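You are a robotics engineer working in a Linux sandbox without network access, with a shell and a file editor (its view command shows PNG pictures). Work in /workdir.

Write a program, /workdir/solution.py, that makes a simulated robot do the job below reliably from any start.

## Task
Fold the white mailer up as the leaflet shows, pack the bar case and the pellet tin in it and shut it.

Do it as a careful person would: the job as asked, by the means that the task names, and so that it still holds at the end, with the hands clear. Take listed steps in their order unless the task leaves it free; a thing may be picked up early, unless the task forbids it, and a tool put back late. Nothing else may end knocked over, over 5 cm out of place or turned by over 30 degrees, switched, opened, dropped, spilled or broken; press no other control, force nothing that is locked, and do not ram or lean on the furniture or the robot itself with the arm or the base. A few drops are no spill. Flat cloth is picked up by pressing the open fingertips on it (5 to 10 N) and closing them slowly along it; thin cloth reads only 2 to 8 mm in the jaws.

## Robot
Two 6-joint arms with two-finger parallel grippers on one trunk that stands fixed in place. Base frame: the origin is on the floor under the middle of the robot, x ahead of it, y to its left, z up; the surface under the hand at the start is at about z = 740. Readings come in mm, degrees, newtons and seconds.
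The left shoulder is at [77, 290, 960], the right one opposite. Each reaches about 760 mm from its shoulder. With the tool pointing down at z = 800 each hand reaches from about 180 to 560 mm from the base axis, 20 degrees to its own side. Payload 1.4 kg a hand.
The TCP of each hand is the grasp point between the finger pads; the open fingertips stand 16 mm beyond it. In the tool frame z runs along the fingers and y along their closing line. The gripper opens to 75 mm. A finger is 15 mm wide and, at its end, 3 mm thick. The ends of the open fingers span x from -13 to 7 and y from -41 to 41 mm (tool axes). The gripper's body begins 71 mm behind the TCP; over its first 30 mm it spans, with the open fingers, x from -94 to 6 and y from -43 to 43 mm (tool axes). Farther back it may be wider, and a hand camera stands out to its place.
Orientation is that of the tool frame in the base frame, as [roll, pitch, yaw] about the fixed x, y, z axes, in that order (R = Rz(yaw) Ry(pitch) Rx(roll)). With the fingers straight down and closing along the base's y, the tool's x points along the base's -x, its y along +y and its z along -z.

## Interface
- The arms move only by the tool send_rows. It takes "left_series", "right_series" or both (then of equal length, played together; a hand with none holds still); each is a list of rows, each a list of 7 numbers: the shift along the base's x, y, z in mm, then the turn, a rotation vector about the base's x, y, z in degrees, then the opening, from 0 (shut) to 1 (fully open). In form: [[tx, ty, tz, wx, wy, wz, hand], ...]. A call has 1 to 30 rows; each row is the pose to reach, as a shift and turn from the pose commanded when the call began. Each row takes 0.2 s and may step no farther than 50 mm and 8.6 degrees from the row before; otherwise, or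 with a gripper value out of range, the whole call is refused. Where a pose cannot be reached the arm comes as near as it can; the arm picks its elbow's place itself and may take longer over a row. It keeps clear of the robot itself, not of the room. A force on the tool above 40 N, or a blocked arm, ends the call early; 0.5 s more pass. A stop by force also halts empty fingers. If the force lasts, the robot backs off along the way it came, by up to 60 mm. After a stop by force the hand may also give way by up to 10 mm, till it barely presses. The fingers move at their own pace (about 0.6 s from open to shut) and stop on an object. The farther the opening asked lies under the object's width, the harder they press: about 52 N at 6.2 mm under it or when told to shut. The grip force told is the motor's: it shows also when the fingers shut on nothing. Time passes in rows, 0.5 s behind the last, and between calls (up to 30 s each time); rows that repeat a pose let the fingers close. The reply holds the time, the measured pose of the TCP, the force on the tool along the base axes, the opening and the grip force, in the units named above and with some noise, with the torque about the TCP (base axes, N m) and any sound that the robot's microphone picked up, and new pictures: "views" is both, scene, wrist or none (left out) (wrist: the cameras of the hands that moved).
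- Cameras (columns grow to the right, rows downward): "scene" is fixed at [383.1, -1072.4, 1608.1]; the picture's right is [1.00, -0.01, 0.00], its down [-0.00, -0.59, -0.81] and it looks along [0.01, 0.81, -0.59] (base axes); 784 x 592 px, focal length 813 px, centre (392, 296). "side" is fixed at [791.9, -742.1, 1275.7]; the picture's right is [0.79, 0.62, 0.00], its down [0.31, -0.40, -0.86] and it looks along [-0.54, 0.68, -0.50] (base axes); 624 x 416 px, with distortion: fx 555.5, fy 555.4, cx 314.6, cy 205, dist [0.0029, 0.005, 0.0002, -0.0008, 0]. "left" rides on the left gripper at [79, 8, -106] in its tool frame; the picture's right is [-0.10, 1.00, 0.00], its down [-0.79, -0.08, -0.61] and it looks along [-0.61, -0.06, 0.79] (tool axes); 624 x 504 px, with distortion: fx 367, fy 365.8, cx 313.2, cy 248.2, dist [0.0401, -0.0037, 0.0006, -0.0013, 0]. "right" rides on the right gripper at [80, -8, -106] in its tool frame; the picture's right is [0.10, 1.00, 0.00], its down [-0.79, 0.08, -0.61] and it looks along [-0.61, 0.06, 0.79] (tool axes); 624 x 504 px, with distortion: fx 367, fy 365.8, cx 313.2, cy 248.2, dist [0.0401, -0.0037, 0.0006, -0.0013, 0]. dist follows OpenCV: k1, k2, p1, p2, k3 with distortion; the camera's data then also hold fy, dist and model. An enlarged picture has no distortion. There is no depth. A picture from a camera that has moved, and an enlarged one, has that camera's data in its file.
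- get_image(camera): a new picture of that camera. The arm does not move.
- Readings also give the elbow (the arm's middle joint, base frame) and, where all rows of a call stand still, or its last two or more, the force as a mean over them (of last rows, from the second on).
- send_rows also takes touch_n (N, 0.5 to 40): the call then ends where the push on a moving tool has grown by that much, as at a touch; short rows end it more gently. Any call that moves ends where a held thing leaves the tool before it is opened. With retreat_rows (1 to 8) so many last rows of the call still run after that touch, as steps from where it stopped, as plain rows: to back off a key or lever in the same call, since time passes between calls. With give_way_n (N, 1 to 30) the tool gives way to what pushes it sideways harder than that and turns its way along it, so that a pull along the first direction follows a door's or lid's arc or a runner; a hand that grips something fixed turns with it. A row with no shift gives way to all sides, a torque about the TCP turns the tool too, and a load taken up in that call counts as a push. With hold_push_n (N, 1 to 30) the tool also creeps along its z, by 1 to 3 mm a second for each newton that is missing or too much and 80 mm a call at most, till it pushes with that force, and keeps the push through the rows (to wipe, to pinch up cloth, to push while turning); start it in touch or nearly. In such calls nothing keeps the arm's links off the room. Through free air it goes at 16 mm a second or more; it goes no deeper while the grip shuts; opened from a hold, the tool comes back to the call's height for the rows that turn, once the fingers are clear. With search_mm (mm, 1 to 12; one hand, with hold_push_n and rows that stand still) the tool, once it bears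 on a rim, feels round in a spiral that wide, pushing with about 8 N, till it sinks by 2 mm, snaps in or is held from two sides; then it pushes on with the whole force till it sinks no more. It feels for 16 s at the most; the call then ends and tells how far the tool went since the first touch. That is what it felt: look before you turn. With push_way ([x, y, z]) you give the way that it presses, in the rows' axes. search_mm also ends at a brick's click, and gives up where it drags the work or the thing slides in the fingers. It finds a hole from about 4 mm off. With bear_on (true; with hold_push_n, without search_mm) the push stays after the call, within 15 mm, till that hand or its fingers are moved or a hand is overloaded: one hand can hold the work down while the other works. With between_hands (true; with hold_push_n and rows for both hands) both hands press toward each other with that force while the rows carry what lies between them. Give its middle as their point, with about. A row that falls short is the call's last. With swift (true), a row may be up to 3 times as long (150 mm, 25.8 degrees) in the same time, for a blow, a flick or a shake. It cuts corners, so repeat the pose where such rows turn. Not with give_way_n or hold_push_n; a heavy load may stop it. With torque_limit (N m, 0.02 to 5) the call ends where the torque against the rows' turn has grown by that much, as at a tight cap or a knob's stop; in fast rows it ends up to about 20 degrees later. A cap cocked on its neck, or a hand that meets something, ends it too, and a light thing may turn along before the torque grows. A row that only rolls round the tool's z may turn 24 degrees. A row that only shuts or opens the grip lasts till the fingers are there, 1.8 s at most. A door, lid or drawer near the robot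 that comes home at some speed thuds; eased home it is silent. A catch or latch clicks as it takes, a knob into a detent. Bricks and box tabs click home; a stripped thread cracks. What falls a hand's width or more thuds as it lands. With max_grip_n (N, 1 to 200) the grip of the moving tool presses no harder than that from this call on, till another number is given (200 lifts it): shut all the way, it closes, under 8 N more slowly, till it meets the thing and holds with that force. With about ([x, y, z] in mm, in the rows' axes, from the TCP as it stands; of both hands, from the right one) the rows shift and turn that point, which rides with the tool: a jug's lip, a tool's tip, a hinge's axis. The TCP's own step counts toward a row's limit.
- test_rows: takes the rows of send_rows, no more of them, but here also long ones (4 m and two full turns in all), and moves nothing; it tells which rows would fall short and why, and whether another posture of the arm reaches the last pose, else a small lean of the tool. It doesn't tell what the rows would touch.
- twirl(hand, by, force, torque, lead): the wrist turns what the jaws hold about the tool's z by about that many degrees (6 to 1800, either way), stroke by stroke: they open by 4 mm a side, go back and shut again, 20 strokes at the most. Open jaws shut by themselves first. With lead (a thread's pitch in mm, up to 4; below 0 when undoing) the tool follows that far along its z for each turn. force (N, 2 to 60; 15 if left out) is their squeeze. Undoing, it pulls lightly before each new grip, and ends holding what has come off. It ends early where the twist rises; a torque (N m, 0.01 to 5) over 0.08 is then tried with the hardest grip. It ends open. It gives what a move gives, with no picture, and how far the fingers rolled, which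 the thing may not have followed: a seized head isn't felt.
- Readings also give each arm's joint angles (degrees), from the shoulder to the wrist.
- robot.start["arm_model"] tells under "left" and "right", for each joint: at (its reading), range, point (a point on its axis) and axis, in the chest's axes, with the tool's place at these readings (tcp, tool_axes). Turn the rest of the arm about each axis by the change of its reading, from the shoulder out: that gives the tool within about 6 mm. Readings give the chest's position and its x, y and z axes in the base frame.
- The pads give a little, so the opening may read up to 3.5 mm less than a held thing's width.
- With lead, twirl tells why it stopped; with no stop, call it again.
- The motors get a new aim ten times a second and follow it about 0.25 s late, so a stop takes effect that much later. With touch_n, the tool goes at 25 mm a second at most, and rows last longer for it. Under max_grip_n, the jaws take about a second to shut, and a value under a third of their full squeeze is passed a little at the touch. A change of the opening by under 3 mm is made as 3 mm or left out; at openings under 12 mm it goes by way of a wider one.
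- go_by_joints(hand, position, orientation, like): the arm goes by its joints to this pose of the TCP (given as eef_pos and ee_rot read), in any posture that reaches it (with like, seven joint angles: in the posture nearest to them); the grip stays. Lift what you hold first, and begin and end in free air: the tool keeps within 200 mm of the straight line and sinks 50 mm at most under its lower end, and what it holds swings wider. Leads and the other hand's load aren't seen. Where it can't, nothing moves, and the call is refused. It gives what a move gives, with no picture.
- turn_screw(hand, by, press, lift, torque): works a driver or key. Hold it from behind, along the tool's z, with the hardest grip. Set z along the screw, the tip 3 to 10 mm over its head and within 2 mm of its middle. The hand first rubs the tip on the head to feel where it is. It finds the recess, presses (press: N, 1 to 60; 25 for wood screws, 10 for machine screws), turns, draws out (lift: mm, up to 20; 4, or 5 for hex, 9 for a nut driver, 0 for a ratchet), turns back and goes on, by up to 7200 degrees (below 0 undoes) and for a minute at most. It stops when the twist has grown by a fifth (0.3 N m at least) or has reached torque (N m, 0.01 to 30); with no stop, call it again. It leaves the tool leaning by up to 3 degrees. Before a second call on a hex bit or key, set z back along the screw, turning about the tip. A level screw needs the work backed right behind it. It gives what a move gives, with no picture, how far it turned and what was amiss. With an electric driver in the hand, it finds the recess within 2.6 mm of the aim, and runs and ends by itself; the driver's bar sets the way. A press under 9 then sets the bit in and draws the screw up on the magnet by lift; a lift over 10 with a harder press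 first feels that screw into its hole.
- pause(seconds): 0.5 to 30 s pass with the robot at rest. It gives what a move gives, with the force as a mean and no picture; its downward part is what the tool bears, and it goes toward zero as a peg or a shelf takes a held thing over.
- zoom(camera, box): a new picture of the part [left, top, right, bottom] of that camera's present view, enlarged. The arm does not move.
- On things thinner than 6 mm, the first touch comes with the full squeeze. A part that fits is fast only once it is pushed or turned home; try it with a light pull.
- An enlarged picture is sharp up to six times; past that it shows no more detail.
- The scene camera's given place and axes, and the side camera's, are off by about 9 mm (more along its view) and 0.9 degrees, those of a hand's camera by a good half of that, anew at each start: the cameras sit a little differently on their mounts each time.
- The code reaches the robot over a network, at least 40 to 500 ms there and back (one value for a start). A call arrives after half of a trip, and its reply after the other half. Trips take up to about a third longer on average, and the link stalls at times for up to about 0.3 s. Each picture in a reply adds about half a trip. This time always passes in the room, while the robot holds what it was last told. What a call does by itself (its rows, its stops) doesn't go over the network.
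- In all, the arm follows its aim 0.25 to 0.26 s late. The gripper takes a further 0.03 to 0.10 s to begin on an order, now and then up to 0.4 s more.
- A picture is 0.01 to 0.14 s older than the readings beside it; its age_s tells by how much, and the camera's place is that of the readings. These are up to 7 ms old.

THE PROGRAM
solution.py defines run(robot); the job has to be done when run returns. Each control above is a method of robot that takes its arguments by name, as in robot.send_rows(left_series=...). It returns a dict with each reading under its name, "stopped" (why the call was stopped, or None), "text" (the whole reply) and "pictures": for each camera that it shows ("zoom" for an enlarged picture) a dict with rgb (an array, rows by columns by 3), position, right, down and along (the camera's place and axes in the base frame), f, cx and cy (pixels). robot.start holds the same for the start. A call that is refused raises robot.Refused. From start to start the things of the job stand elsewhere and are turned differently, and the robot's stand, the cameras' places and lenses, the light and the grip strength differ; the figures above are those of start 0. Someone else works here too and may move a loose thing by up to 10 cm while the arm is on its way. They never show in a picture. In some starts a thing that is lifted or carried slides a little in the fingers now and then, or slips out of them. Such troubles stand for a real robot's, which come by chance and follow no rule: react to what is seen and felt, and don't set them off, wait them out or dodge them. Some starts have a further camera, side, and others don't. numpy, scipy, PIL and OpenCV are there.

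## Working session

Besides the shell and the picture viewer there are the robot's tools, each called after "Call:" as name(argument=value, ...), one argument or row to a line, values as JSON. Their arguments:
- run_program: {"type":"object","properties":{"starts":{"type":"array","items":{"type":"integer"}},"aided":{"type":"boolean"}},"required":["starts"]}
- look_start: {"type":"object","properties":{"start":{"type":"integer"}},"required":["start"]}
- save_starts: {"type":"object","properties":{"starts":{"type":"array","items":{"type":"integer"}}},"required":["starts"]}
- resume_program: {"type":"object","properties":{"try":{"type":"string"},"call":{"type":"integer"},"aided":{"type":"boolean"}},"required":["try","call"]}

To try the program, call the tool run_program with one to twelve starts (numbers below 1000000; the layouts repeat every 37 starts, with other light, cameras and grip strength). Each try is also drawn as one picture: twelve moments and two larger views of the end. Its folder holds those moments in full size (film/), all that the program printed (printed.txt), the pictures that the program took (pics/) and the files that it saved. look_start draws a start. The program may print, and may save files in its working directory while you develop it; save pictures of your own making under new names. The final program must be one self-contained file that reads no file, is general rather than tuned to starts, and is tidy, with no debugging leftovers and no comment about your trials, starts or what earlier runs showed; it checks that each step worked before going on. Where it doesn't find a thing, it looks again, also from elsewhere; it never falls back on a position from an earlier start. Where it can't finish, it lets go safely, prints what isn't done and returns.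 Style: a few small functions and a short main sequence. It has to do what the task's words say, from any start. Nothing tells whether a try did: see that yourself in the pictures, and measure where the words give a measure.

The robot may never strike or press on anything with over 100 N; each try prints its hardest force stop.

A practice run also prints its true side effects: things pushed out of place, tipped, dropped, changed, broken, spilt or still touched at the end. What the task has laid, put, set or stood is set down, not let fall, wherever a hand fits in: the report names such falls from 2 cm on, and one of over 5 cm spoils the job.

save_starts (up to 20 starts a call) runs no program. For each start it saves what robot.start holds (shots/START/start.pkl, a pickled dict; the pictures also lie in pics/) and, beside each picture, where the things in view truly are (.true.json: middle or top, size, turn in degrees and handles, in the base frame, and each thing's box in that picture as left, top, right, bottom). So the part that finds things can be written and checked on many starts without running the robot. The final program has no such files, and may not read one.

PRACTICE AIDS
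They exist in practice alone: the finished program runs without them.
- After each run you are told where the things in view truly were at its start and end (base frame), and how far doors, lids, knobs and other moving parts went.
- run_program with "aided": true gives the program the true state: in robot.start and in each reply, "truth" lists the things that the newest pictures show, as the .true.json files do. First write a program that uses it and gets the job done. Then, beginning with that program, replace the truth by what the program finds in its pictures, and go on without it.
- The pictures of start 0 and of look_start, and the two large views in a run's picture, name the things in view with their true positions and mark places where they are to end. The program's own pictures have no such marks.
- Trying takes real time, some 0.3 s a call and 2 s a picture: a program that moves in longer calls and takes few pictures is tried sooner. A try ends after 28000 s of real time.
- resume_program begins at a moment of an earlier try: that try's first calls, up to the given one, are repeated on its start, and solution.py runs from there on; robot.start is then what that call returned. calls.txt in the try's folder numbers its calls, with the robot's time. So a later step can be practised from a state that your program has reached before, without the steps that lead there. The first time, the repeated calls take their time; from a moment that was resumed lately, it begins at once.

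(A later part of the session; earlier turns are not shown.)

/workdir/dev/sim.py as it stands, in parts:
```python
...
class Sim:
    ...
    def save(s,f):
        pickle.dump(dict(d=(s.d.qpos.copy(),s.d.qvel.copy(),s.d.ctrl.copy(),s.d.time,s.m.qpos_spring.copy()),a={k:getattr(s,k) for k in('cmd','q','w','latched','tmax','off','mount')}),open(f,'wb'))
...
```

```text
truly, parts that move: white mailer left wall top turns from 90 (shut) to 0 (open) degrees: 0 at the start, 0 to 99.2 on the way, 80.9 at the end; white mailer left outer wall turns from 90 (shut) to 0 (open) degrees: -0 at the start, -0.1 to 90.4 on the way, 89.6 at the end; white mailer left inner wall turns from 90 (shut) to 0 (open) degrees: 0 at the start, 0 to 110.3 on the way, 98.4 at the end; white mailer left back ear turns from 90 (shut) to 0 (open) degrees: 0 at the start, -35.3 to 167 on the way, 89.5 at the end; white mailer left front ear turns from 90 (shut) to 0 (open) degrees: -0 at the start, -34.8 to 171.9 on the way, 89.5 at the end; white mailer right front ear turns from 90 (shut) to 0 (open) degrees: -0 at the start, -34.8 to 172 on the way, 89.5 at the end; white mailer front wall turns from 90 (shut) to 0 (open) degrees: 0 at the start, 0 to 148.5 on the way, 89.3 at the end; white mailer left lid wing turns from 90 (shut) to 0 (open) degrees: 0 at the start, 0 to 172 on the way, 102 at the end
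The mailer is folded, packed and shut.

start 237: the program ran to its end; ended at 743 s after 285 calls; force stops 0; side effects: none; picture: runs/046_start237/film.png
truly, at the start (base frame, mm): white mailer middle [428.0, 60.0, 741.0], turned -149.0 degrees; bar case middle [562.0, 292.0, 748.0], turned -57.0 degrees; white mailer inside top [430.0, 57.0, 743.0], turned -149.0 degrees; pellet tin middle [343.0, -308.0, 748.0], turned 123.0 degrees; white mailer right back ear middle [369.0, -72.0, 741.0], turned to 0.0 degrees (shut 90.0, open 0.0); white mailer right front ear middle [283.0, 71.0, 741.0], turned to -0.0 degrees (shut 90.0, open 0.0); white mailer right wall top middle [288.0, -23.0, 741.0], turned to 0.0 degrees (shut 90.0, open 0.0); white mailer right inner wall middle [259.0, -40.0, 741.0], turned to 0.0 degrees (shut 90.0, open 0.0); white mailer right outer wall middle [317.0, -6.0, 741.0], turned to -0.0 degrees (shut 90.0, open 0.0); white mailer front wall middle [385.0, 132.0, 741.0], turned to 0.0 degrees (shut 90.0, open 0.0); white mailer right lid wing middle [420.0, -140.0, 741.0], turned to 0.0 degrees (shut 90.0, open 0.0); white mailer back wall middle [471.0, -13.0, 741.0], turned to -0.0 degrees (shut 90.0, open 0.0); white mailer lid middle [514.0, -84.0, 741.0], turned to -0.0 degrees (shut 90.0, open 0.0); white mailer left front ear middle [487.0, 192.0, 741.0], turned to -0.0 degrees (shut 90.0, open 0.0); white mailer left outer wall middle [539.0, 126.0, 741.0], turned to -0.0 degrees (shut 90.0, open 0.0); white mailer tuck flap middle [554.0, -152.0, 741.0], turned to -0.0 degrees (shut 90.0, open 0.0)
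truly, at the end (base frame, mm): white mailer middle [352.0, 8.0, 741.0], turned -81.0 degrees; bar case middle [383.0, 10.0, 751.0], turned -81.0 degrees; white mailer inside top [356.0, 9.0, 743.0], turned -81.0 degrees; pellet tin middle [335.0, 5.0, 751.0], turned 132.0 degrees; white mailer right wall top middle [367.0, -86.0, 803.0], turned to 81.1 degrees (shut 90.0, open 0.0); white mailer left wall top middle [338.0, 102.0, 803.0], turned to 80.9 degrees (shut 90.0, open 0.0); white mailer right lid wing middle [366.0, -73.0, 778.0], turned to 101.8 degrees (shut 90.0, open 0.0); white mailer left lid wing middle [341.0, 90.0, 778.0], turned to 101.8 degrees (shut 90.0, open 0.0); white mailer right outer wall middle [367.0, -89.0, 772.0], turned to 89.6 degrees (shut 90.0, open 0.0); white mailer right inner wall middle [366.0, -82.0, 774.0], turned to 98.1 degrees (shut 90.0, open 0.0); white mailer left back ear middle [367.0, 107.0, 770.0], turned to 89.5 degrees (shut 90.0, open 0.0); white mailer left outer wall middle [337.0, 106.0, 772.0], turned to 89.6 degrees (shut 90.0, open 0.0); white mailer left inner wall middle [338.0, 99.0, 774.0], turned to 98.4 degrees (shut 90.0, open 0.0); white mailer right front ear middle [336.0, -90.0, 771.0], turned to 89.5 degrees (shut 90.0, open 0.0); white mailer right back ear middle [396.0, -81.0, 770.0], turned to 89.5 degrees (shut 90.0, open 0.0); white mailer left front ear middle [308.0, 98.0, 771.0], turned to 89.5 degrees (shut 90.0, open 0.0)
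truly, parts that move: white mailer right back ear turns from 90 (shut) to 0 (open) degrees: 0 at the start, -30 to 166.2 on the way, 89.5 at the end; white mailer right front ear turns from 90 (shut) to 0 (open) degrees: -0 at the start, -45 to 171.9 on the way, 89.5 at the end; white mailer right wall top turns from 90 (shut) to 0 (open) degrees: 0 at the start, 0 to 98.3 on the way, 81.1 at the end; white mailer right inner wall turns from 90 (shut) to 0 (open) degrees: 0 at the start, 0 to 110.3 on the way, 98.1 at the end; white mailer right outer wall turns from 90 (shut) to 0 (open) degrees: -0 at the start, -0.1 to 90.4 on the way, 89.6 at the end; white mailer front wall turns from 90 (shut) to 0 (open) degrees: 0 at the start, 0 to 151.1 on the way, 89.3 at the end; white mailer right lid wing turns from 90 (shut) to 0 (open) degrees: 0 at the start, -0.1 to 172 on the way, 101.8 at the end; white mailer back wall turns from 90 (shut) to 0 (open) degrees: -0 at the start, -0.2 to 147.5 on the way, 91.1 at the end
The mailer is folded, packed and shut.

start 239: the program ran to its end; ended at 107 s after 110 calls; force stops 0; side effects: none; picture: runs/046_start239/film.png
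truly, at the start (base frame, mm): white mailer middle [378.0, 28.0, 741.0], turned -102.0 degrees; bar case middle [416.0, 372.0, 748.0], turned -145.0 degrees; white mailer inside top [381.0, 27.0, 743.0], turned -102.0 degrees; pellet tin middle [482.0, -300.0, 748.0], turned 41.0 degrees; white mailer right wall top middle [344.0, -131.0, 741.0], turned to 0.0 degrees (shut 90.0, open 0.0); white mailer right outer wall middle [351.0, -98.0, 741.0], turned to -0.0 degrees (shut 90.0, open 0.0); white mailer right inner wall middle [338.0, -164.0, 741.0], turned to 0.0 degrees (shut 90.0, open 0.0); white mailer right front ear middle [272.0, -71.0, 741.0], turned to -0.0 degrees (shut 90.0, open 0.0); white mailer right back ear middle [435.0, -105.0, 741.0], turned to 0.0 degrees (shut 90.0, open 0.0); white mailer front wall middle [295.0, 45.0, 741.0], turned to 0.0 degrees (shut 90.0, open 0.0); white mailer left front ear middle [320.0, 161.0, 741.0], turned to -0.0 degrees (shut 90.0, open 0.0); white mailer back wall middle [460.0, 11.0, 741.0], turned to -0.0 degrees (shut 90.0, open 0.0); white mailer left outer wall middle [404.0, 155.0, 741.0], turned to -0.0 degrees (shut 90.0, open 0.0); white mailer right lid wing middle [520.0, -113.0, 741.0], turned to 0.0 degrees (shut 90.0, open 0.0); white mailer left wall top middle [411.0, 188.0, 741.0], turned to 0.0 degrees (shut 90.0, open 0.0); white mailer left inner wall middle [418.0, 220.0, 741.0], turned to 0.0 degrees (shut 90.0, open 0.0)
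truly, at the end (base frame, mm): white mailer middle [378.0, 28.0, 741.0], turned -102.0 degrees; bar case middle [416.0, 372.0, 748.0], turned -145.0 degrees; white mailer inside top [381.0, 27.0, 743.0], turned -102.0 degrees; pellet tin middle [482.0, -300.0, 748.0], turned 41.0 degrees; white mailer right back ear middle [435.0, -105.0, 741.0], turned to 0.0 degrees (shut 90.0, open 0.0); white mailer right wall top middle [344.0, -131.0, 741.0], turned to 0.0 degrees (shut 90.0, open 0.0); white mailer right outer wall middle [351.0, -98.0, 741.0], turned to -0.0 degrees (shut 90.0, open 0.0); white mailer right inner wall middle [338.0, -164.0, 741.0], turned to 0.0 degrees (shut 90.0, open 0.0); white mailer right lid wing middle [520.0, -113.0, 741.0], turned to 0.0 degrees (shut 90.0, open 0.0); white mailer back wall middle [460.0, 11.0, 741.0], turned to -0.0 degrees (shut 90.0, open 0.0); white mailer right front ear middle [272.0, -71.0, 741.0], turned to -0.0 degrees (shut 90.0, open 0.0); white mailer lid middle [542.0, -6.0, 741.0], turned to -0.0 degrees (shut 90.0, open 0.0); white mailer front wall middle [295.0, 45.0, 741.0], turned to 0.0 degrees (shut 90.0, open 0.0); white mailer left inner wall middle [418.0, 220.0, 741.0], turned to 0.0 degrees (shut 90.0, open 0.0); white mailer left front ear middle [320.0, 161.0, 741.0], turned to -0.0 degrees (shut 90.0, open 0.0); white mailer tuck flap middle [619.0, -22.0, 741.0], turned to -0.0 degrees (shut 90.0, open 0.0)
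truly, parts that move: white mailer right wall top turns from 90 (shut) to 0 (open) degrees: 0 at the start, 0 to 0 on the way, 0 at the end; white mailer right outer wall turns from 90 (shut) to 0 (open) degrees: -0 at the start, -0 to -0 on the way, -0 at the end; white mailer right inner wall turns from 90 (shut) to 0 (open) degrees: 0 at the start, 0 to 0 on the way, 0 at the end; white mailer right front ear turns from 90 (shut) to 0 (open) degrees: -0 at the start, -0 to -0 on the way, -0 at the end; white mailer right back ear turns from 90 (shut) to 0 (open) degrees: 0 at the start, 0 to 0 on the way, 0 at the end; white mailer front wall turns from 90 (shut) to 0 (open) degrees: 0 at the start, 0 to 0 on the way, 0 at the end; white mailer left front ear turns from 90 (shut) to 0 (open) degrees: -0 at the start, -0 to -0 on the way, -0 at the end; white mailer back wall turns from 90 (shut) to 0 (open) degrees: -0 at the start, -0 to -0 on the way, -0 at the end
Trying to clear the bar case away, the bar case was not found.
Trying to clear the bar case away, the bar case was not found.
Trying to clear the bar case away, the bar case was not found.
Trying to clear the bar case away, the bar case was not found.
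Giving up: it was not possible to clear the bar case away. Not done: clear the bar case away; clear the pellet tin away; line the blank up; fold the front wall; fold the back wall; turn the box to the robot; fold the right ears; fold the left ears; fold the right side wall; fold the left side wall; pack the bar case; shove the bar case to the back; pack the pellet tin; fold the tuck flap; fold the right lid wing; fold the left lid wing; shut the lid.

start 242: the program ran to its end; ended at 748 s after 285 calls; force stops 0; side effects: none; picture: runs/046_start242/film.png
truly, at the start (base frame, mm): white mailer middle [466.0, 47.0, 741.0], turned 158.0 degrees; bar case middle [419.0, 293.0, 748.0], turned -116.0 degrees; white mailer inside top [465.0, 43.0, 743.0], turned 158.0 degrees; pellet tin middle [518.0, -259.0, 748.0], turned 48.0 degrees; white mailer tuck flap middle [374.0, -182.0, 741.0], turned to -0.0 degrees (shut 90.0, open 0.0); white mailer right front ear middle [387.0, 168.0, 741.0], turned to -0.0 degrees (shut 90.0, open 0.0); white mailer left lid wing middle [505.0, -150.0, 741.0], turned to 0.0 degrees (shut 90.0, open 0.0)
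truly, at the end (base frame, mm): white mailer middle [339.0, -1.0, 741.0], turned -82.0 degrees; bar case middle [370.0, 1.0, 751.0], turned 98.0 degrees; white mailer inside top [343.0, 0.0, 743.0], turned -82.0 degrees; pellet tin middle [323.0, -6.0, 751.0], turned 51.0 degrees; white mailer right wall top middle [352.0, -95.0, 803.0], turned to 81.8 degrees (shut 90.0, open 0.0); white mailer left wall top middle [326.0, 93.0, 803.0], turned to 81.0 degrees (shut 90.0, open 0.0); white mailer right lid wing middle [351.0, -82.0, 778.0], turned to 102.0 degrees (shut 90.0, open 0.0); white mailer left lid wing middle [329.0, 81.0, 778.0], turned to 101.9 degrees (shut 90.0, open 0.0); white mailer right outer wall middle [352.0, -99.0, 772.0], turned to 89.6 degrees (shut 90.0, open 0.0); white mailer right inner wall middle [351.0, -92.0, 773.0], turned to 97.4 degrees (shut 90.0, open 0.0); white mailer left outer wall middle [326.0, 97.0, 772.0], turned to 89.6 degrees (shut 90.0, open 0.0); white mailer left back ear middle [355.0, 97.0, 770.0], turned to 89.5 degrees (shut 90.0, open 0.0); white mailer left inner wall middle [327.0, 90.0, 774.0], turned to 98.3 degrees (shut 90.0, open 0.0); white mailer right front ear middle [322.0, -99.0, 771.0], turned to 89.5 degrees (shut 90.0, open 0.0); white mailer right back ear middle [381.0, -91.0, 770.0], turned to 89.5 degrees (shut 90.0, open 0.0); white mailer left front ear middle [296.0, 89.0, 771.0], turned to 89.5 degrees (shut 90.0, open 0.0)
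truly, parts that move: white mailer tuck flap turns from 90 (shut) to 0 (open) degrees: -0 at the start, -1.4 to 115.5 on the way, 88.1 at the end; white mailer right front ear turns from 90 (shut) to 0 (open) degrees: -0 at the start, -41.2 to 171.7 on the way, 89.5 at the end; white mailer left lid wing turns from 90 (shut) to 0 (open) degrees: 0 at the start, 0 to 172 on the way, 101.9 at the end; white mailer lid turns from 90 (shut) to 0 (open) degrees: -0 at the start, -53 to 91.5 on the way, 91.5 at the end; white mailer right outer wall turns from 90 (shut) to 0 (open) degrees: -0 at the start, -0.1 to 90.4 on the way, 89.6 at the end; white mailer right wall top turns from 90 (shut) to 0 (open) degrees: 0 at the start, 0 to 99.1 on the way, 81.8 at the end; white mailer front wall turns from 90 (shut) to 0 (open) degrees: 0 at the start, 0 to 150.1 on the way, 89.3 at the end; white mailer back wall turns from 90 (shut) to 0 (open) degrees: -0 at the start, -0.2 to 148 on the way, 91 at the end
The mailer is folded, packed and shut.

start 244: the program ran to its end; ended at 690 s after 289 calls; force stops 0; side effects: none; picture: runs/046_start244/film.png
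truly, at the start (base frame, mm): white mailer middle [350.0, -121.0, 741.0], turned -62.0 degrees; bar case middle [424.0, 221.0, 748.0], turned 146.0 degrees; white mailer inside top [354.0, -119.0, 743.0], turned -62.0 degrees; pellet tin middle [214.0, -352.0, 748.0], turned -1.0 degrees; white mailer left back ear middle [367.0, 23.0, 741.0], turned to 0.0 degrees (shut 90.0, open 0.0); white mailer left wall top middle [273.0, 23.0, 741.0], turned to 0.0 degrees (shut 90.0, open 0.0); white mailer left inner wall middle [257.0, 52.0, 741.0], turned to 0.0 degrees (shut 90.0, open 0.0); white mailer left outer wall middle [289.0, -7.0, 741.0], turned to -0.0 degrees (shut 90.0, open 0.0); white mailer left lid wing middle [446.0, 55.0, 741.0], turned to 0.0 degrees (shut 90.0, open 0.0); white mailer left front ear middle [221.0, -56.0, 741.0], turned to -0.0 degrees (shut 90.0, open 0.0); white mailer right front ear middle [334.0, -265.0, 741.0], turned to -0.0 degrees (shut 90.0, open 0.0); white mailer back wall middle [425.0, -80.0, 741.0], turned to -0.0 degrees (shut 90.0, open 0.0); white mailer front wall middle [276.0, -161.0, 741.0], turned to 0.0 degrees (shut 90.0, open 0.0); white mailer right outer wall middle [412.0, -234.0, 741.0], turned to -0.0 degrees (shut 90.0, open 0.0); white mailer right wall top middle [428.0, -264.0, 741.0], turned to 0.0 degrees (shut 90.0, open 0.0); white mailer lid middle [498.0, -41.0, 741.0], turned to -0.0 degrees (shut 90.0, open 0.0)
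truly, at the end (base frame, mm): white mailer middle [340.0, 11.0, 741.0], turned -80.0 degrees; bar case middle [369.0, 18.0, 751.0], turned 100.0 degrees; white mailer inside top [344.0, 12.0, 743.0], turned -80.0 degrees; pellet tin middle [323.0, 5.0, 751.0], turned 27.0 degrees; white mailer right wall top middle [356.0, -83.0, 803.0], turned to 81.8 degrees (shut 90.0, open 0.0); white mailer left wall top middle [324.0, 105.0, 803.0], turned to 80.8 degrees (shut 90.0, open 0.0); white mailer right lid wing middle [355.0, -70.0, 778.0], turned to 101.6 degrees (shut 90.0, open 0.0); white mailer right outer wall middle [356.0, -86.0, 772.0], turned to 89.6 degrees (shut 90.0, open 0.0); white mailer right inner wall middle [355.0, -79.0, 773.0], turned to 97.4 degrees (shut 90.0, open 0.0); white mailer right front ear middle [325.0, -88.0, 771.0], turned to 89.5 degrees (shut 90.0, open 0.0); white mailer left lid wing middle [327.0, 93.0, 778.0], turned to 101.6 degrees (shut 90.0, open 0.0); white mailer right back ear middle [385.0, -78.0, 770.0], turned to 89.5 degrees (shut 90.0, open 0.0); white mailer left back ear middle [353.0, 110.0, 770.0], turned to 89.5 degrees (shut 90.0, open 0.0); white mailer left outer wall middle [323.0, 108.0, 772.0], turned to 89.6 degrees (shut 90.0, open 0.0); white mailer left inner wall middle [324.0, 101.0, 774.0], turned to 98.5 degrees (shut 90.0, open 0.0); white mailer lid middle [340.0, 11.0, 800.0], turned to 91.5 degrees (shut 90.0, open 0.0)
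truly, parts that move: white mailer left back ear turns from 90 (shut) to 0 (open) degrees: 0 at the start, -30.7 to 167.8 on the way, 89.5 at the end; white mailer left wall top turns from 90 (shut) to 0 (open) degrees: 0 at the start, 0 to 99.2 on the way, 80.8 at the end; white mailer left inner wall turns from 90 (shut) to 0 (open) degrees: 0 at the start, 0 to 111.2 on the way, 98.5 at the end; white mailer left outer wall turns from 90 (shut) to 0 (open) degrees: -0 at the start, -0.1 to 90.4 on the way, 89.6 at the end; white mailer left lid wing turns from 90 (shut) to 0 (open) degrees: 0 at the start, 0 to 172 on the way, 101.6 at the end; white mailer left front ear turns from 90 (shut) to 0 (open) degrees: -0 at the start, -36.2 to 172 on the way, 89.5 at the end; white mailer right front ear turns from 90 (shut) to 0 (open) degrees: -0 at the start, -36.2 to 172 on the way, 89.5 at the end; white mailer back wall turns from 90 (shut) to 0 (open) degrees: -0 at the start, -0.1 to 147.6 on the way, 91 at the end
The mailer is folded, packed and shut.

start 247: the program ran to its end; ended at 774 s after 290 calls; force stops 0; side effects: none; picture: runs/046_start247/film.png
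truly, at the start (base frame, mm): white mailer middle [407.0, -8.0, 741.0], turned -83.0 degrees; bar case middle [676.0, 225.0, 748.0], turned 100.0 degrees; white mailer inside top [411.0, -7.0, 743.0], turned -83.0 degrees; pellet tin middle [322.0, -237.0, 748.0], turned -14.0 degrees; white mailer right front ear middle [339.0, -135.0, 741.0], turned to -0.0 degrees (shut 90.0, open 0.0); white mailer right outer wall middle [423.0, -136.0, 741.0], turned to -0.0 degrees (shut 90.0, open 0.0); white mailer right wall top middle [427.0, -169.0, 741.0], turned to 0.0 degrees (shut 90.0, open 0.0); white mailer front wall middle [324.0, -18.0, 741.0], turned to 0.0 degrees (shut 90.0, open 0.0); white mailer right inner wall middle [431.0, -202.0, 741.0], turned to 0.0 degrees (shut 90.0, open 0.0); white mailer right back ear middle [504.0, -116.0, 741.0], turned to 0.0 degrees (shut 90.0, open 0.0); white mailer back wall middle [492.0, 2.0, 741.0], turned to -0.0 degrees (shut 90.0, open 0.0); white mailer left front ear middle [311.0, 100.0, 741.0], turned to -0.0 degrees (shut 90.0, open 0.0); white mailer left outer wall middle [392.0, 120.0, 741.0], turned to -0.0 degrees (shut 90.0, open 0.0); white mailer right lid wing middle [587.0, -96.0, 741.0], turned to 0.0 degrees (shut 90.0, open 0.0); white mailer left inner wall middle [384.0, 187.0, 741.0], turned to 0.0 degrees (shut 90.0, open 0.0); white mailer left wall top middle [388.0, 154.0, 741.0], turned to 0.0 degrees (shut 90.0, open 0.0)
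truly, at the end (base frame, mm): white mailer middle [366.0, 8.0, 741.0], turned -87.0 degrees; bar case middle [396.0, 6.0, 751.0], turned 93.0 degrees; white mailer inside top [370.0, 8.0, 743.0], turned -87.0 degrees; pellet tin middle [349.0, 5.0, 751.0], turned -24.0 degrees; white mailer right wall top middle [371.0, -87.0, 803.0], turned to 80.9 degrees (shut 90.0, open 0.0); white mailer left wall top middle [360.0, 103.0, 803.0], turned to 81.3 degrees (shut 90.0, open 0.0); white mailer right lid wing middle [371.0, -74.0, 778.0], turned to 101.8 degrees (shut 90.0, open 0.0); white mailer right outer wall middle [371.0, -90.0, 772.0], turned to 89.6 degrees (shut 90.0, open 0.0); white mailer right inner wall middle [371.0, -83.0, 774.0], turned to 98.3 degrees (shut 90.0, open 0.0); white mailer left lid wing middle [362.0, 90.0, 778.0], turned to 101.8 degrees (shut 90.0, open 0.0); white mailer left outer wall middle [360.0, 106.0, 772.0], turned to 89.6 degrees (shut 90.0, open 0.0); white mailer left inner wall middle [360.0, 99.0, 774.0], turned to 98.0 degrees (shut 90.0, open 0.0); white mailer right back ear middle [401.0, -85.0, 770.0], turned to 89.5 degrees (shut 90.0, open 0.0); white mailer left back ear middle [390.0, 105.0, 770.0], turned to 89.5 degrees (shut 90.0, open 0.0); white mailer right front ear middle [341.0, -89.0, 771.0], turned to 89.5 degrees (shut 90.0, open 0.0); white mailer left front ear middle [330.0, 101.0, 771.0], turned to 89.5 degrees (shut 90.0, open 0.0)
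truly, parts that move: white mailer right front ear turns from 90 (shut) to 0 (open) degrees: -0 at the start, -29 to 171.9 on the way, 89.5 at the end; white mailer right outer wall turns from 90 (shut) to 0 (open) degrees: -0 at the start, -0.1 to 90.4 on the way, 89.6 at the end; white mailer right wall top turns from 90 (shut) to 0 (open) degrees: 0 at the start, 0 to 97.2 on the way, 80.9 at the end; white mailer front wall turns from 90 (shut) to 0 (open) degrees: 0 at the start, 0 to 147.3 on the way, 89.2 at the end; white mailer right inner wall turns from 90 (shut) to 0 (open) degrees: 0 at the start, 0 to 103 on the way, 98.3 at the end; white mailer right back ear turns from 90 (shut) to 0 (open) degrees: 0 at the start, -27.9 to 172 on the way, 89.5 at the end; white mailer back wall turns from 90 (shut) to 0 (open) degrees: -0 at the start, -0.2 to 146.7 on the way, 91.2 at the end; white mailer left front ear turns from 90 (shut) to 0 (open) degrees: -0 at the start, -29 to 172 on the way, 89.5 at the end
The mailer is folded, packed and shut.

start 249: the program ran to its end; ended at 753 s after 290 calls; force stops 0; side effects: none; picture: runs/046_start249/film.png
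truly, at the start (base frame, mm): white mailer middle [425.0, -40.0, 741.0], turned -76.0 degrees; bar case middle [513.0, 325.0, 748.0], turned 32.0 degrees; white mailer inside top [429.0, -39.0, 743.0], turned -76.0 degrees; pellet tin middle [498.0, -349.0, 748.0], turned -173.0 degrees; white mailer left inner wall middle [377.0, 150.0, 741.0], turned to 0.0 degrees (shut 90.0, open 0.0); white mailer right front ear middle [374.0, -175.0, 741.0], turned to -0.0 degrees (shut 90.0, open 0.0); white mailer right inner wall middle [473.0, -230.0, 741.0], turned to 0.0 degrees (shut 90.0, open 0.0); white mailer left wall top middle [385.0, 118.0, 741.0], turned to 0.0 degrees (shut 90.0, open 0.0); white mailer right wall top middle [465.0, -198.0, 741.0], turned to 0.0 degrees (shut 90.0, open 0.0); white mailer right outer wall middle [457.0, -165.0, 741.0], turned to -0.0 degrees (shut 90.0, open 0.0); white mailer left outer wall middle [393.0, 85.0, 741.0], turned to -0.0 degrees (shut 90.0, open 0.0)
truly, at the end (base frame, mm): white mailer middle [354.0, 13.0, 741.0], turned -81.0 degrees; bar case middle [384.0, 18.0, 751.0], turned -81.0 degrees; white mailer inside top [358.0, 14.0, 743.0], turned -81.0 degrees; pellet tin middle [337.0, 11.0, 751.0], turned -159.0 degrees; white mailer right wall top middle [370.0, -80.0, 803.0], turned to 80.7 degrees (shut 90.0, open 0.0); white mailer left wall top middle [339.0, 107.0, 803.0], turned to 80.7 degrees (shut 90.0, open 0.0); white mailer right lid wing middle [368.0, -68.0, 778.0], turned to 101.9 degrees (shut 90.0, open 0.0); white mailer right outer wall middle [370.0, -84.0, 772.0], turned to 89.6 degrees (shut 90.0, open 0.0); white mailer right inner wall middle [369.0, -77.0, 774.0], turned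 to 98.5 degrees (shut 90.0, open 0.0); white mailer left lid wing middle [342.0, 95.0, 778.0], turned to 102.0 degrees (shut 90.0, open 0.0); white mailer right front ear middle [339.0, -85.0, 771.0], turned to 89.5 degrees (shut 90.0, open 0.0); white mailer left outer wall middle [338.0, 111.0, 772.0], turned to 89.6 degrees (shut 90.0, open 0.0); white mailer left back ear middle [368.0, 112.0, 770.0], turned to 89.5 degrees (shut 90.0, open 0.0); white mailer left inner wall middle [339.0, 104.0, 774.0], turned to 98.5 degrees (shut 90.0, open 0.0); white mailer right back ear middle [399.0, -76.0, 770.0], turned to 89.5 degrees (shut 90.0, open 0.0); white mailer left front ear middle [309.0, 102.0, 771.0], turned to 89.5 degrees (shut 90.0, open 0.0)
truly, parts that move: white mailer left inner wall turns from 90 (shut) to 0 (open) degrees: 0 at the start, 0 to 110.9 on the way, 98.5 at the end; white mailer right front ear turns from 90 (shut) to 0 (open) degrees: -0 at the start, -27.9 to 171.6 on the way, 89.5 at the end; white mailer right inner wall turns from 90 (shut) to 0 (open) degrees: 0 at the start, 0 to 107 on the way, 98.5 at the end; white mailer left wall top turns from 90 (shut) to 0 (open) degrees: 0 at the start, 0 to 99.3 on the way, 80.7 at the end; white mailer right wall top turns from 90 (shut) to 0 (open) degrees: 0 at the start, 0 to 98.2 on the way, 80.7 at the end; white mailer right outer wall turns from 90 (shut) to 0 (open) degrees: -0 at the start, -0.1 to 90.4 on the way, 89.6 at the end; white mailer left outer wall turns from 90 (shut) to 0 (open) degrees: -0 at the start, -0.1 to 90.4 on the way, 89.6 at the end; white mailer left back ear turns from 90 (shut) to 0 (open) degrees: 0 at the start, -30.9 to 170.1 on the way, 89.5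 at the end
The mailer is folded, packed and shut.

start 255: the program ran to its end; ended at 663 s after 284 calls; force stops 0; side effects: none; picture: runs/046_start255/film.png
truly, at the start (base frame, mm): white mailer middle [386.0, 22.0, 741.0], turned 144.0 degrees; bar case middle [343.0, 277.0, 748.0], turned 143.0 degrees; white mailer inside top [384.0, 18.0, 743.0], turned 144.0 degrees; pellet tin middle [352.0, -340.0, 748.0], turned -40.0 degrees; white mailer right outer wall middle [282.0, 98.0, 741.0], turned to -0.0 degrees (shut 90.0, open 0.0); white mailer right front ear middle [339.0, 159.0, 741.0], turned to -0.0 degrees (shut 90.0, open 0.0); white mailer right wall top middle [255.0, 118.0, 741.0], turned to 0.0 degrees (shut 90.0, open 0.0); white mailer right inner wall middle [228.0, 138.0, 741.0], turned to 0.0 degrees (shut 90.0, open 0.0); white mailer lid middle [287.0, -113.0, 741.0], turned to -0.0 degrees (shut 90.0, open 0.0); white mailer right back ear middle [241.0, 25.0, 741.0], turned to 0.0 degrees (shut 90.0, open 0.0); white mailer left lid wing middle [375.0, -178.0, 741.0], turned to 0.0 degrees (shut 90.0, open 0.0); white mailer front wall middle [436.0, 89.0, 741.0], turned to 0.0 degrees (shut 90.0, open 0.0); white mailer tuck flap middle [240.0, -177.0, 741.0], turned to -0.0 degrees (shut 90.0, open 0.0); white mailer back wall middle [336.0, -47.0, 741.0], turned to -0.0 degrees (shut 90.0, open 0.0); white mailer left back ear middle [432.0, -116.0, 741.0], turned to 0.0 degrees (shut 90.0, open 0.0); white mailer right lid wing middle [198.0, -49.0, 741.0], turned to 0.0 degrees (shut 90.0, open 0.0)
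truly, at the end (base frame, mm): white mailer middle [377.0, 13.0, 741.0], turned -83.0 degrees; bar case middle [406.0, 19.0, 751.0], turned 97.0 degrees; white mailer inside top [380.0, 13.0, 743.0], turned -83.0 degrees; pellet tin middle [360.0, 9.0, 751.0], turned -22.0 degrees; white mailer right wall top middle [388.0, -82.0, 803.0], turned to 81.1 degrees (shut 90.0, open 0.0); white mailer left wall top middle [365.0, 107.0, 803.0], turned to 81.0 degrees (shut 90.0, open 0.0); white mailer left lid wing middle [367.0, 95.0, 778.0], turned to 101.6 degrees (shut 90.0, open 0.0); white mailer right lid wing middle [388.0, -69.0, 778.0], turned to 101.5 degrees (shut 90.0, open 0.0); white mailer left outer wall middle [364.0, 111.0, 772.0], turned to 89.6 degrees (shut 90.0, open 0.0); white mailer right outer wall middle [389.0, -85.0, 772.0], turned to 89.6 degrees (shut 90.0, open 0.0); white mailer left inner wall middle [365.0, 104.0, 774.0], turned to 98.2 degrees (shut 90.0, open 0.0); white mailer right inner wall middle [388.0, -78.0, 774.0], turned to 98.2 degrees (shut 90.0, open 0.0); white mailer left back ear middle [394.0, 111.0, 770.0], turned to 89.5 degrees (shut 90.0, open 0.0); white mailer right front ear middle [358.0, -85.0, 771.0], turned to 89.5 degrees (shut 90.0, open 0.0); white mailer right back ear middle [418.0, -78.0, 770.0], turned to 89.5 degrees (shut 90.0, open 0.0); white mailer left front ear middle [334.0, 104.0, 771.0], turned to 89.5 degrees (shut 90.0, open 0.0)
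truly, parts that move: white mailer right outer wall turns from 90 (shut) to 0 (open) degrees: -0 at the start, -0.1 to 90.4 on the way, 89.6 at the end; white mailer right front ear turns from 90 (shut) to 0 (open) degrees: -0 at the start, -47.3 to 171.5 on the way, 89.5 at the end; white mailer right wall top turns from 90 (shut) to 0 (open) degrees: 0 at the start, 0 to 97.1 on the way, 81.1 at the end; white mailer right inner wall turns from 90 (shut) to 0 (open) degrees: 0 at the start, 0 to 103.4 on the way, 98.2 at the end; white mailer lid turns from 90 (shut) to 0 (open) degrees: -0 at the start, -50.3 to 91.4 on the way, 91.4 at the end; white mailer right back ear turns from 90 (shut) to 0 (open) degrees: 0 at the start, -26.3 to 170.8 on the way, 89.5 at the end; white mailer left lid wing turns from 90 (shut) to 0 (open) degrees: 0 at the start, 0 to 172 on the way, 101.6 at the end; white mailer front wall turns from 90 (shut) to 0 (open) degrees: 0 at the start, 0 to 151.7 on the way, 89.3 at the end
The mailer is folded, packed and shut.
```

```bash
cd /workdir/runs/046_start239; ls pics | head -60 | tr '\n' ' '; sed -n 14,34p calls.txt | cut -c1-120; md5sum /workdir/solution.py
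```

```text
000_left.json 000_left.png 000_right.json 000_right.png 000_scene.json 000_scene.png 000_side.json 000_side.png 001_scene.json 001_scene.png 003_left.json 003_left.png 004_right.json 004_right.png 007_left.json 007_left.png 008_right.json 008_right.png 010_left.json 010_left.png 011_right.json 011_right.png 014_left.json 014_left.png 015_right.json 015_right.png 017_left.json 017_left.png 018_right.json 018_right.png 019_scene.json 019_scene.png 021_left.json 021_left.png 024_left.json 024_left.png 026_left.json 026_left.png 028_left.json 028_left.png 031_left.json 031_left.png 033_left.json 033_left.png 035_left.json 035_left.png 038_left.json 038_left.png 040_left.json 040_left.png 042_left.json 042_left.png 046_scene.json 046_scene.png 048_left.json 048_left.png 050_left.json 050_left.png 052_left.json 052_left.png 14 16.3 s send_rows
15 16.4 s get_image
16 16.6 s get_image
17 17.0 s get_image
18 20.8 s send_rows
19 20.9 s get_image
20 22.2 s send_rows
21 22.3 s get_image
22 23.8 s send_rows
23 23.9 s get_image
24 26.0 s send_rows
25 26.1 s get_image
26 28.1 s send_rows
27 28.2 s get_image
28 29.7 s send_rows
29 29.8 s get_image
30 31.7 s send_rows
31 31.8 s get_image
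32 34.4 s send_rows
33 34.5 s get_image
34 36.0 s send_rows
0d1e7eea7125ab4a18e37bff5a4f1b5c  /workdir/solution.py
```

View /workdir/runs/046_start239/film.png

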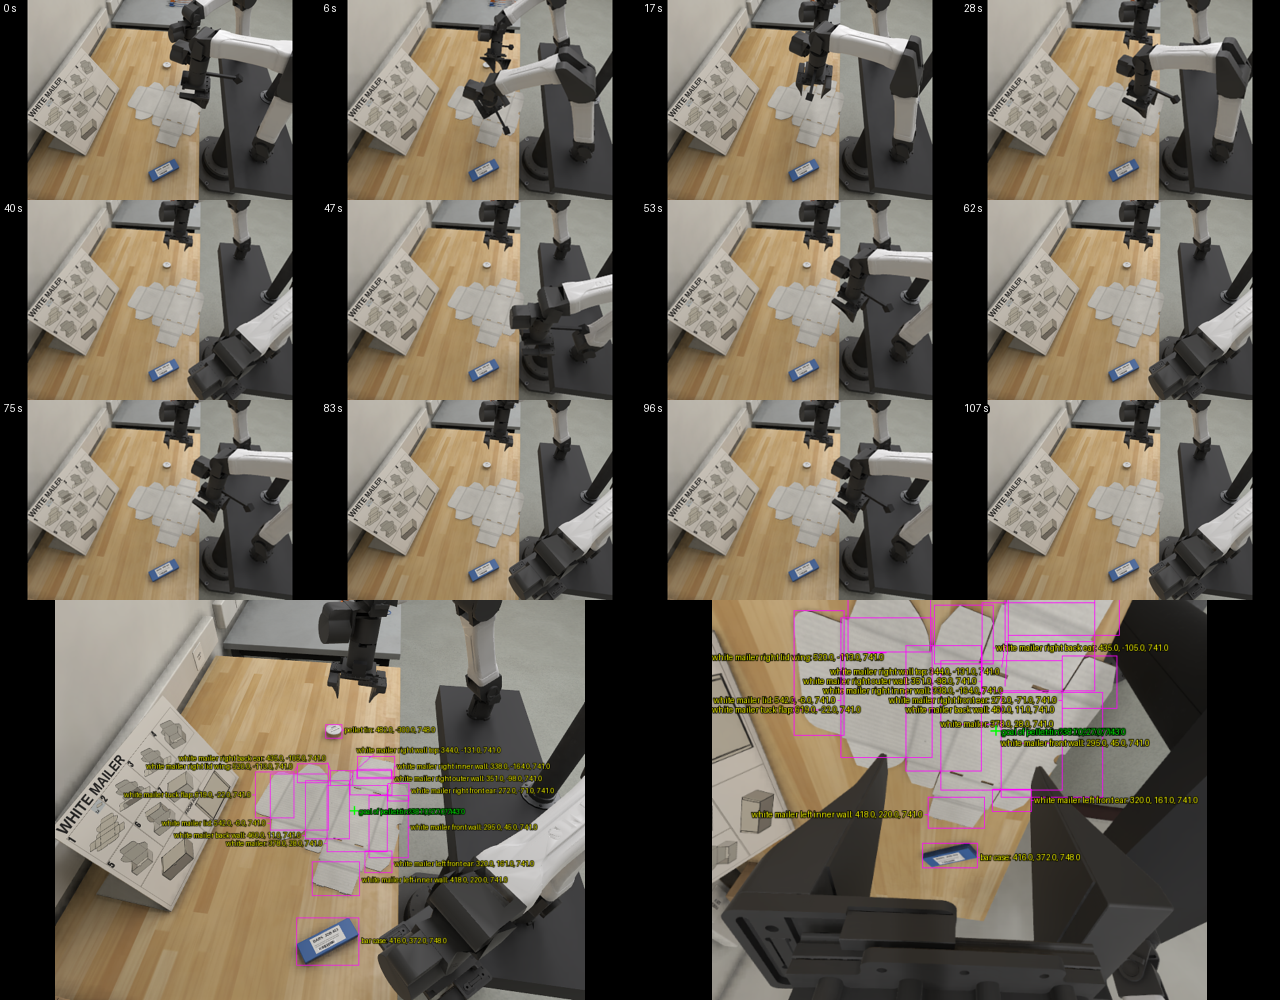

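```bash
cd /workdir/dev; export OMP_NUM_THREADS=1; python3 - <<'E'
from PIL import Image
P='/workdir/runs/046_start239/pics/'
ims=[Image.open(P+n+'.png').convert('RGB').resize((624,504)) for n in('019_scene','021_left','024_left','035_left')]
o=Image.new('RGB',(1248,1008))
for i,m in enumerate(ims): o.paste(m,(624*(i%2),504*(i//2)))
o.save('/workdir/m239.png')
E
cat rp.py r115.py; ls; ls ../shots | wc -l
```

```text
"""rp.py try : rebuilds the belief of a try of the final build from its pictures (pairs of survey pictures and their steps)"""
import sys,json,glob
exec(''.join(open(f).read() for f in('core.py','model.py','see.py','moves.py','steps.py','job.py','debug.py')))
from PIL import Image
import pickle
exec(open('vt.py').read().split('def load')[0].split("devrun.py')))")[1])
def rig_for(start):
    class R: pass
    R.start=start; return Rig(R)
def view_of(rig,f,mounts):
    p=json.load(open(f[:-4]+'.json')); p['rgb']=np.array(Image.open(f).convert('RGB')); name=f[:-4].split('_')[-1]
    if name in('scene','side'): return View(p)
    arm=getattr(rig,name); v=View(p,arm); Rm,tm=mounts[name]
    R=Rotation.from_matrix(v.axes@Rm.T).as_matrix(); arm.joints,miss=arm.solve(v.eye-R@tm,R); arm.width=75
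    rig.belief.begin(v); return v
def mounts_of(rig,start):
    m={}
    for arm in rig.arms:
        v=View(start['pictures'][arm.name]); p,R,_=arm.forward(arm.joints); m[arm.name]=R.T@v.axes,R.T@(v.eye-p)
    return m
exec(open('rp.py').read())
start=pickle.load(open('../shots/115/start.pkl','rb')); rig=rig_for(start); M=mounts_of(rig,start); D='../runs/037_start115/pics/'
F=lambda n:glob.glob(D+f'{n:03d}_*.png')[0]
V=lambda *ns:[view_of(rig,F(n),M) for n in ns]
rig.belief.forget(rig.belief.PLACE, match_mailer(V(1)[0], np.r_[400,0,0,rig.belief.values[3:]], np.arange(0,360,4),300)[1],(60,60,10))
for n in 3,4,7,8,10,11,14,15: track(rig,V(n),{},0,14)
vs=V(17,18); track(rig,vs,{},0); rig.station=np.clip(table_edge(vs)+78,360,410); print('station',rig.station,table_edge(vs))
S=job(*rig.arms)
def sv(n,i,place=None):
    if place is not None: rig.belief.values[:3]=place
    rig.views=vs=V(n,n+1); ex=S[i].expected
    ok=track(rig,vs,ex,10) or track(rig,vs,ex,40,90); status(rig,f'{n} {S[i].name} {ok} '+'%d/%d'%tuple(support(vs,rig.belief.values).sum(1)[::-1]))
    pickle.dump(rig.belief,open(f'/tmp/b{n}.pkl','wb'))
    cv2.imwrite(f'/tmp/o{n}.png',overlay(vs,rig.belief.values))
    if n>290: print('    offs',rig.left.offsets.round(1),rig.right.offsets.round(1))
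sv(68,3); sv(82,3,blank_goal(rig)); sv(112,4); sv(138,5); y=rig.belief.values[2]; sv(149,6,(rig.station,0,-90+360*round((y+90)/360)))
for n,i in (163,7),(176,8),(207,9),(231,10),(249,11),(257,12),(273,13),(292,13),(303,14),(319,15),(337,16): sv(n,i)
y=rig.belief.values[2]; sv(346,6,(rig.station,0,-90+360*round((y+90)/360)))
for n in 362,378,394,410: sv(n,16)
base.py
ce.py
ce2.py
ce3.py
ce4.py
ce5.py
ce6.py
core.py
cp.py
debug.py
devrun.py
ed.py
errfit.py
final.py
flat.py
fr.py
job.py
jumps.py
kf.py
kf2.py
kin.py
lay.py
lg.py
logrobot.py
main.py
mk.py
mk.sh
model.py
mont.py
moves.py
old
pg.py
pl.py
qx.py
r115.py
r115b.py
rect.py
reg.py
roll.py
rp.py
rt.py
rx.py
see.py
seq.txt
sim.py
st.py
steps.py
sx.py
t1.py
t2.py
t3.py
t4.py
t5.py
t6.py
t7.py
te.py
tips.py
top.py
truthsee.py
v1.py
v2.py
v3.py
vp.py
vt.py
wl.py
wv.py
x.py
x1.py
x2.py
x3.py
38
```

View /workdir/m239.png

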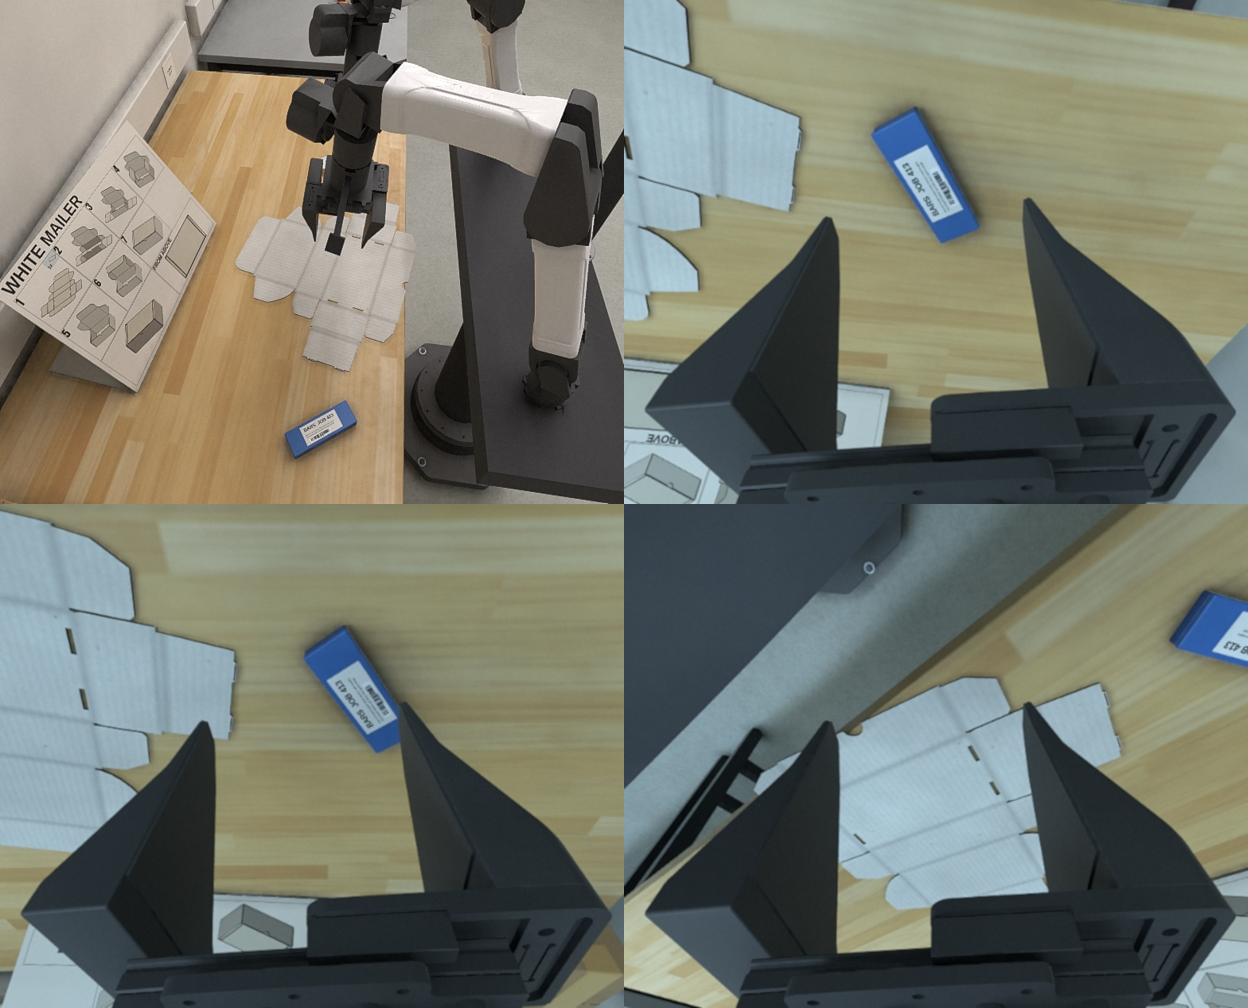

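Call:
save_starts(
  starts=[239],
)

```text
shots/239: start.pkl, pics/000_scene.true.json, pics/000_right.true.json, pics/000_left.true.json, pics/000_side.true.json
```

```bash
cd /workdir/dev; export OMP_NUM_THREADS=1; cat > cast.py <<'E'
import glob,cv2,numpy as np,re,os
from PIL import Image
seen=set(); rows=[]
for d in sorted(glob.glob('../runs/*_start*/pics'))+sorted(glob.glob('../shots/*/pics')):
    n=int(re.search(r'(\d+)/pics',d)[1])
    if n in seen or not os.path.exists(d+'/000_left.png') and not glob.glob(d+'/*left.png'): continue
    fs={c:sorted(glob.glob(d+f'/*{c}.png')) for c in('left','right','scene')}
    if not all(fs.values()): continue
    seen.add(n)
    for c in fs:
        a=cv2.GaussianBlur(np.float32(Image.open(fs[c][0]).convert('RGB')),(0,0),.8)+1
        p=np.log(a[...,2]/a[...,0]); br=a[...,0]>80
        h=np.convolve(np.histogram(p[br],np.arange(-1.3,.6,.01))[0],np.ones(7),'same'); x=np.arange(-1.3,.6,.01)[:-1]
        g=a[440:500,200:420].reshape(-1,3).mean(0) if c!='scene' else np.ones(3)
        neutral=x[x>-.3][h[x>-.3].argmax()]; m=x<neutral-.25; wood=x[m][h[m].argmax()]
        rows.append((n,c,wood,neutral,np.log(g[2]/g[0]),g.max(),np.percentile(a[...,0],95)))
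for c in('left','right','scene'):
    r=np.array([x[2:] for x in rows if x[1]==c]); print(c,len(r))
    for i,k in enumerate(('wood','neutral','grip','gripmax','red95')): print('  ',k,np.percentile(r[:,i],(0,3,10,50,90,97,100)).round(2))
    print('   neutral-wood',np.percentile(r[:,1]-r[:,0],(0,3,10,50,90,97,100)).round(2),' grip-neutral',np.percentile(r[:,2]-r[:,1],(0,3,10,50,90,97,100)).round(2))
print([ (x[0],x[1],*np.round(x[2:5],2).tolist()) for x in sorted(rows,key=lambda x:-x[2])[:10]])
print([ (x[0],x[1],*np.round(x[2:5],2).tolist()) for x in sorted(rows,key=lambda x:x[3])[:10]])
E
python3 cast.py
```

```text
left 75
   wood [-0.71 -0.69 -0.63 -0.54 -0.44 -0.38 -0.29]
   neutral [-0.24 -0.2  -0.18 -0.1  -0.02  0.01  0.19]
   grip [-0.39 -0.32 -0.25 -0.09  0.02  0.07  0.28]
   gripmax [ 30.46  36.01  38.26  51.32  82.34  94.51 114.82]
   red95 [122.7  156.81 168.92 193.56 216.81 234.84 239.85]
   neutral-wood [0.31 0.36 0.39 0.43 0.51 0.53 0.54]  grip-neutral [-0.22 -0.19 -0.07  0.01  0.06  0.08  0.09]
right 75
   wood [-0.65 -0.63 -0.58 -0.53 -0.44 -0.39 -0.37]
   neutral [-0.22 -0.18 -0.15 -0.1  -0.03  0.01  0.02]
   grip [-0.43 -0.3  -0.23 -0.08  0.01  0.04  0.09]
   gripmax [ 34.95  36.98  40.53  53.35  77.51 103.23 135.36]
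   red95 [153.26 158.7  175.82 205.39 238.53 247.51 255.92]
   neutral-wood [0.36 0.38 0.4  0.43 0.46 0.47 0.47]  grip-neutral [-0.25 -0.21 -0.12  0.02  0.06  0.07  0.08]
scene 75
   wood [-0.68 -0.67 -0.62 -0.56 -0.43 -0.38 -0.29]
   neutral [-0.22 -0.19 -0.16 -0.1   0.01  0.03  0.07]
   grip [0. 0. 0. 0. 0. 0. 0.]
   gripmax [1. 1. 1. 1. 1. 1. 1.]
   red95 [170.63 177.39 181.61 206.83 233.92 237.57 255.38]
   neutral-wood [0.33 0.35 0.39 0.45 0.48 0.5  0.51]  grip-neutral [-0.07 -0.03 -0.01  0.1   0.16  0.19  0.22]
[(239, 'left', -0.29, 0.19, 0.28), (247, 'scene', -0.29, 0.04, 0.0), (190, 'scene', -0.36, 0.01, 0.0), (20, 'left', -0.37, 0.04, 0.13), (115, 'right', -0.37, 0.01, 0.05), (11, 'scene', -0.38, 0.07, 0.0), (115, 'left', -0.38, -0.02, -0.01), (196, 'left', -0.38, 0.0, 0.02), (187, 'scene', -0.39, 0.01, 0.0), (196, 'right', -0.39, -0.03, 0.0)]
[(2, 'left', -0.71, -0.24, -0.26), (30, 'right', -0.65, -0.22, -0.43), (57, 'scene', -0.68, -0.22, 0.0), (148, 'left', -0.63, -0.22, -0.22), (57, 'left', -0.58, -0.2, -0.3), (36, 'scene', -0.68, -0.2, 0.0), (249, 'right', -0.63, -0.2, -0.24), (7, 'left', -0.59, -0.19, -0.23), (126, 'left', -0.62, -0.19, -0.22), (234, 'scene', -0.62, -0.19, 0.0)]
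```

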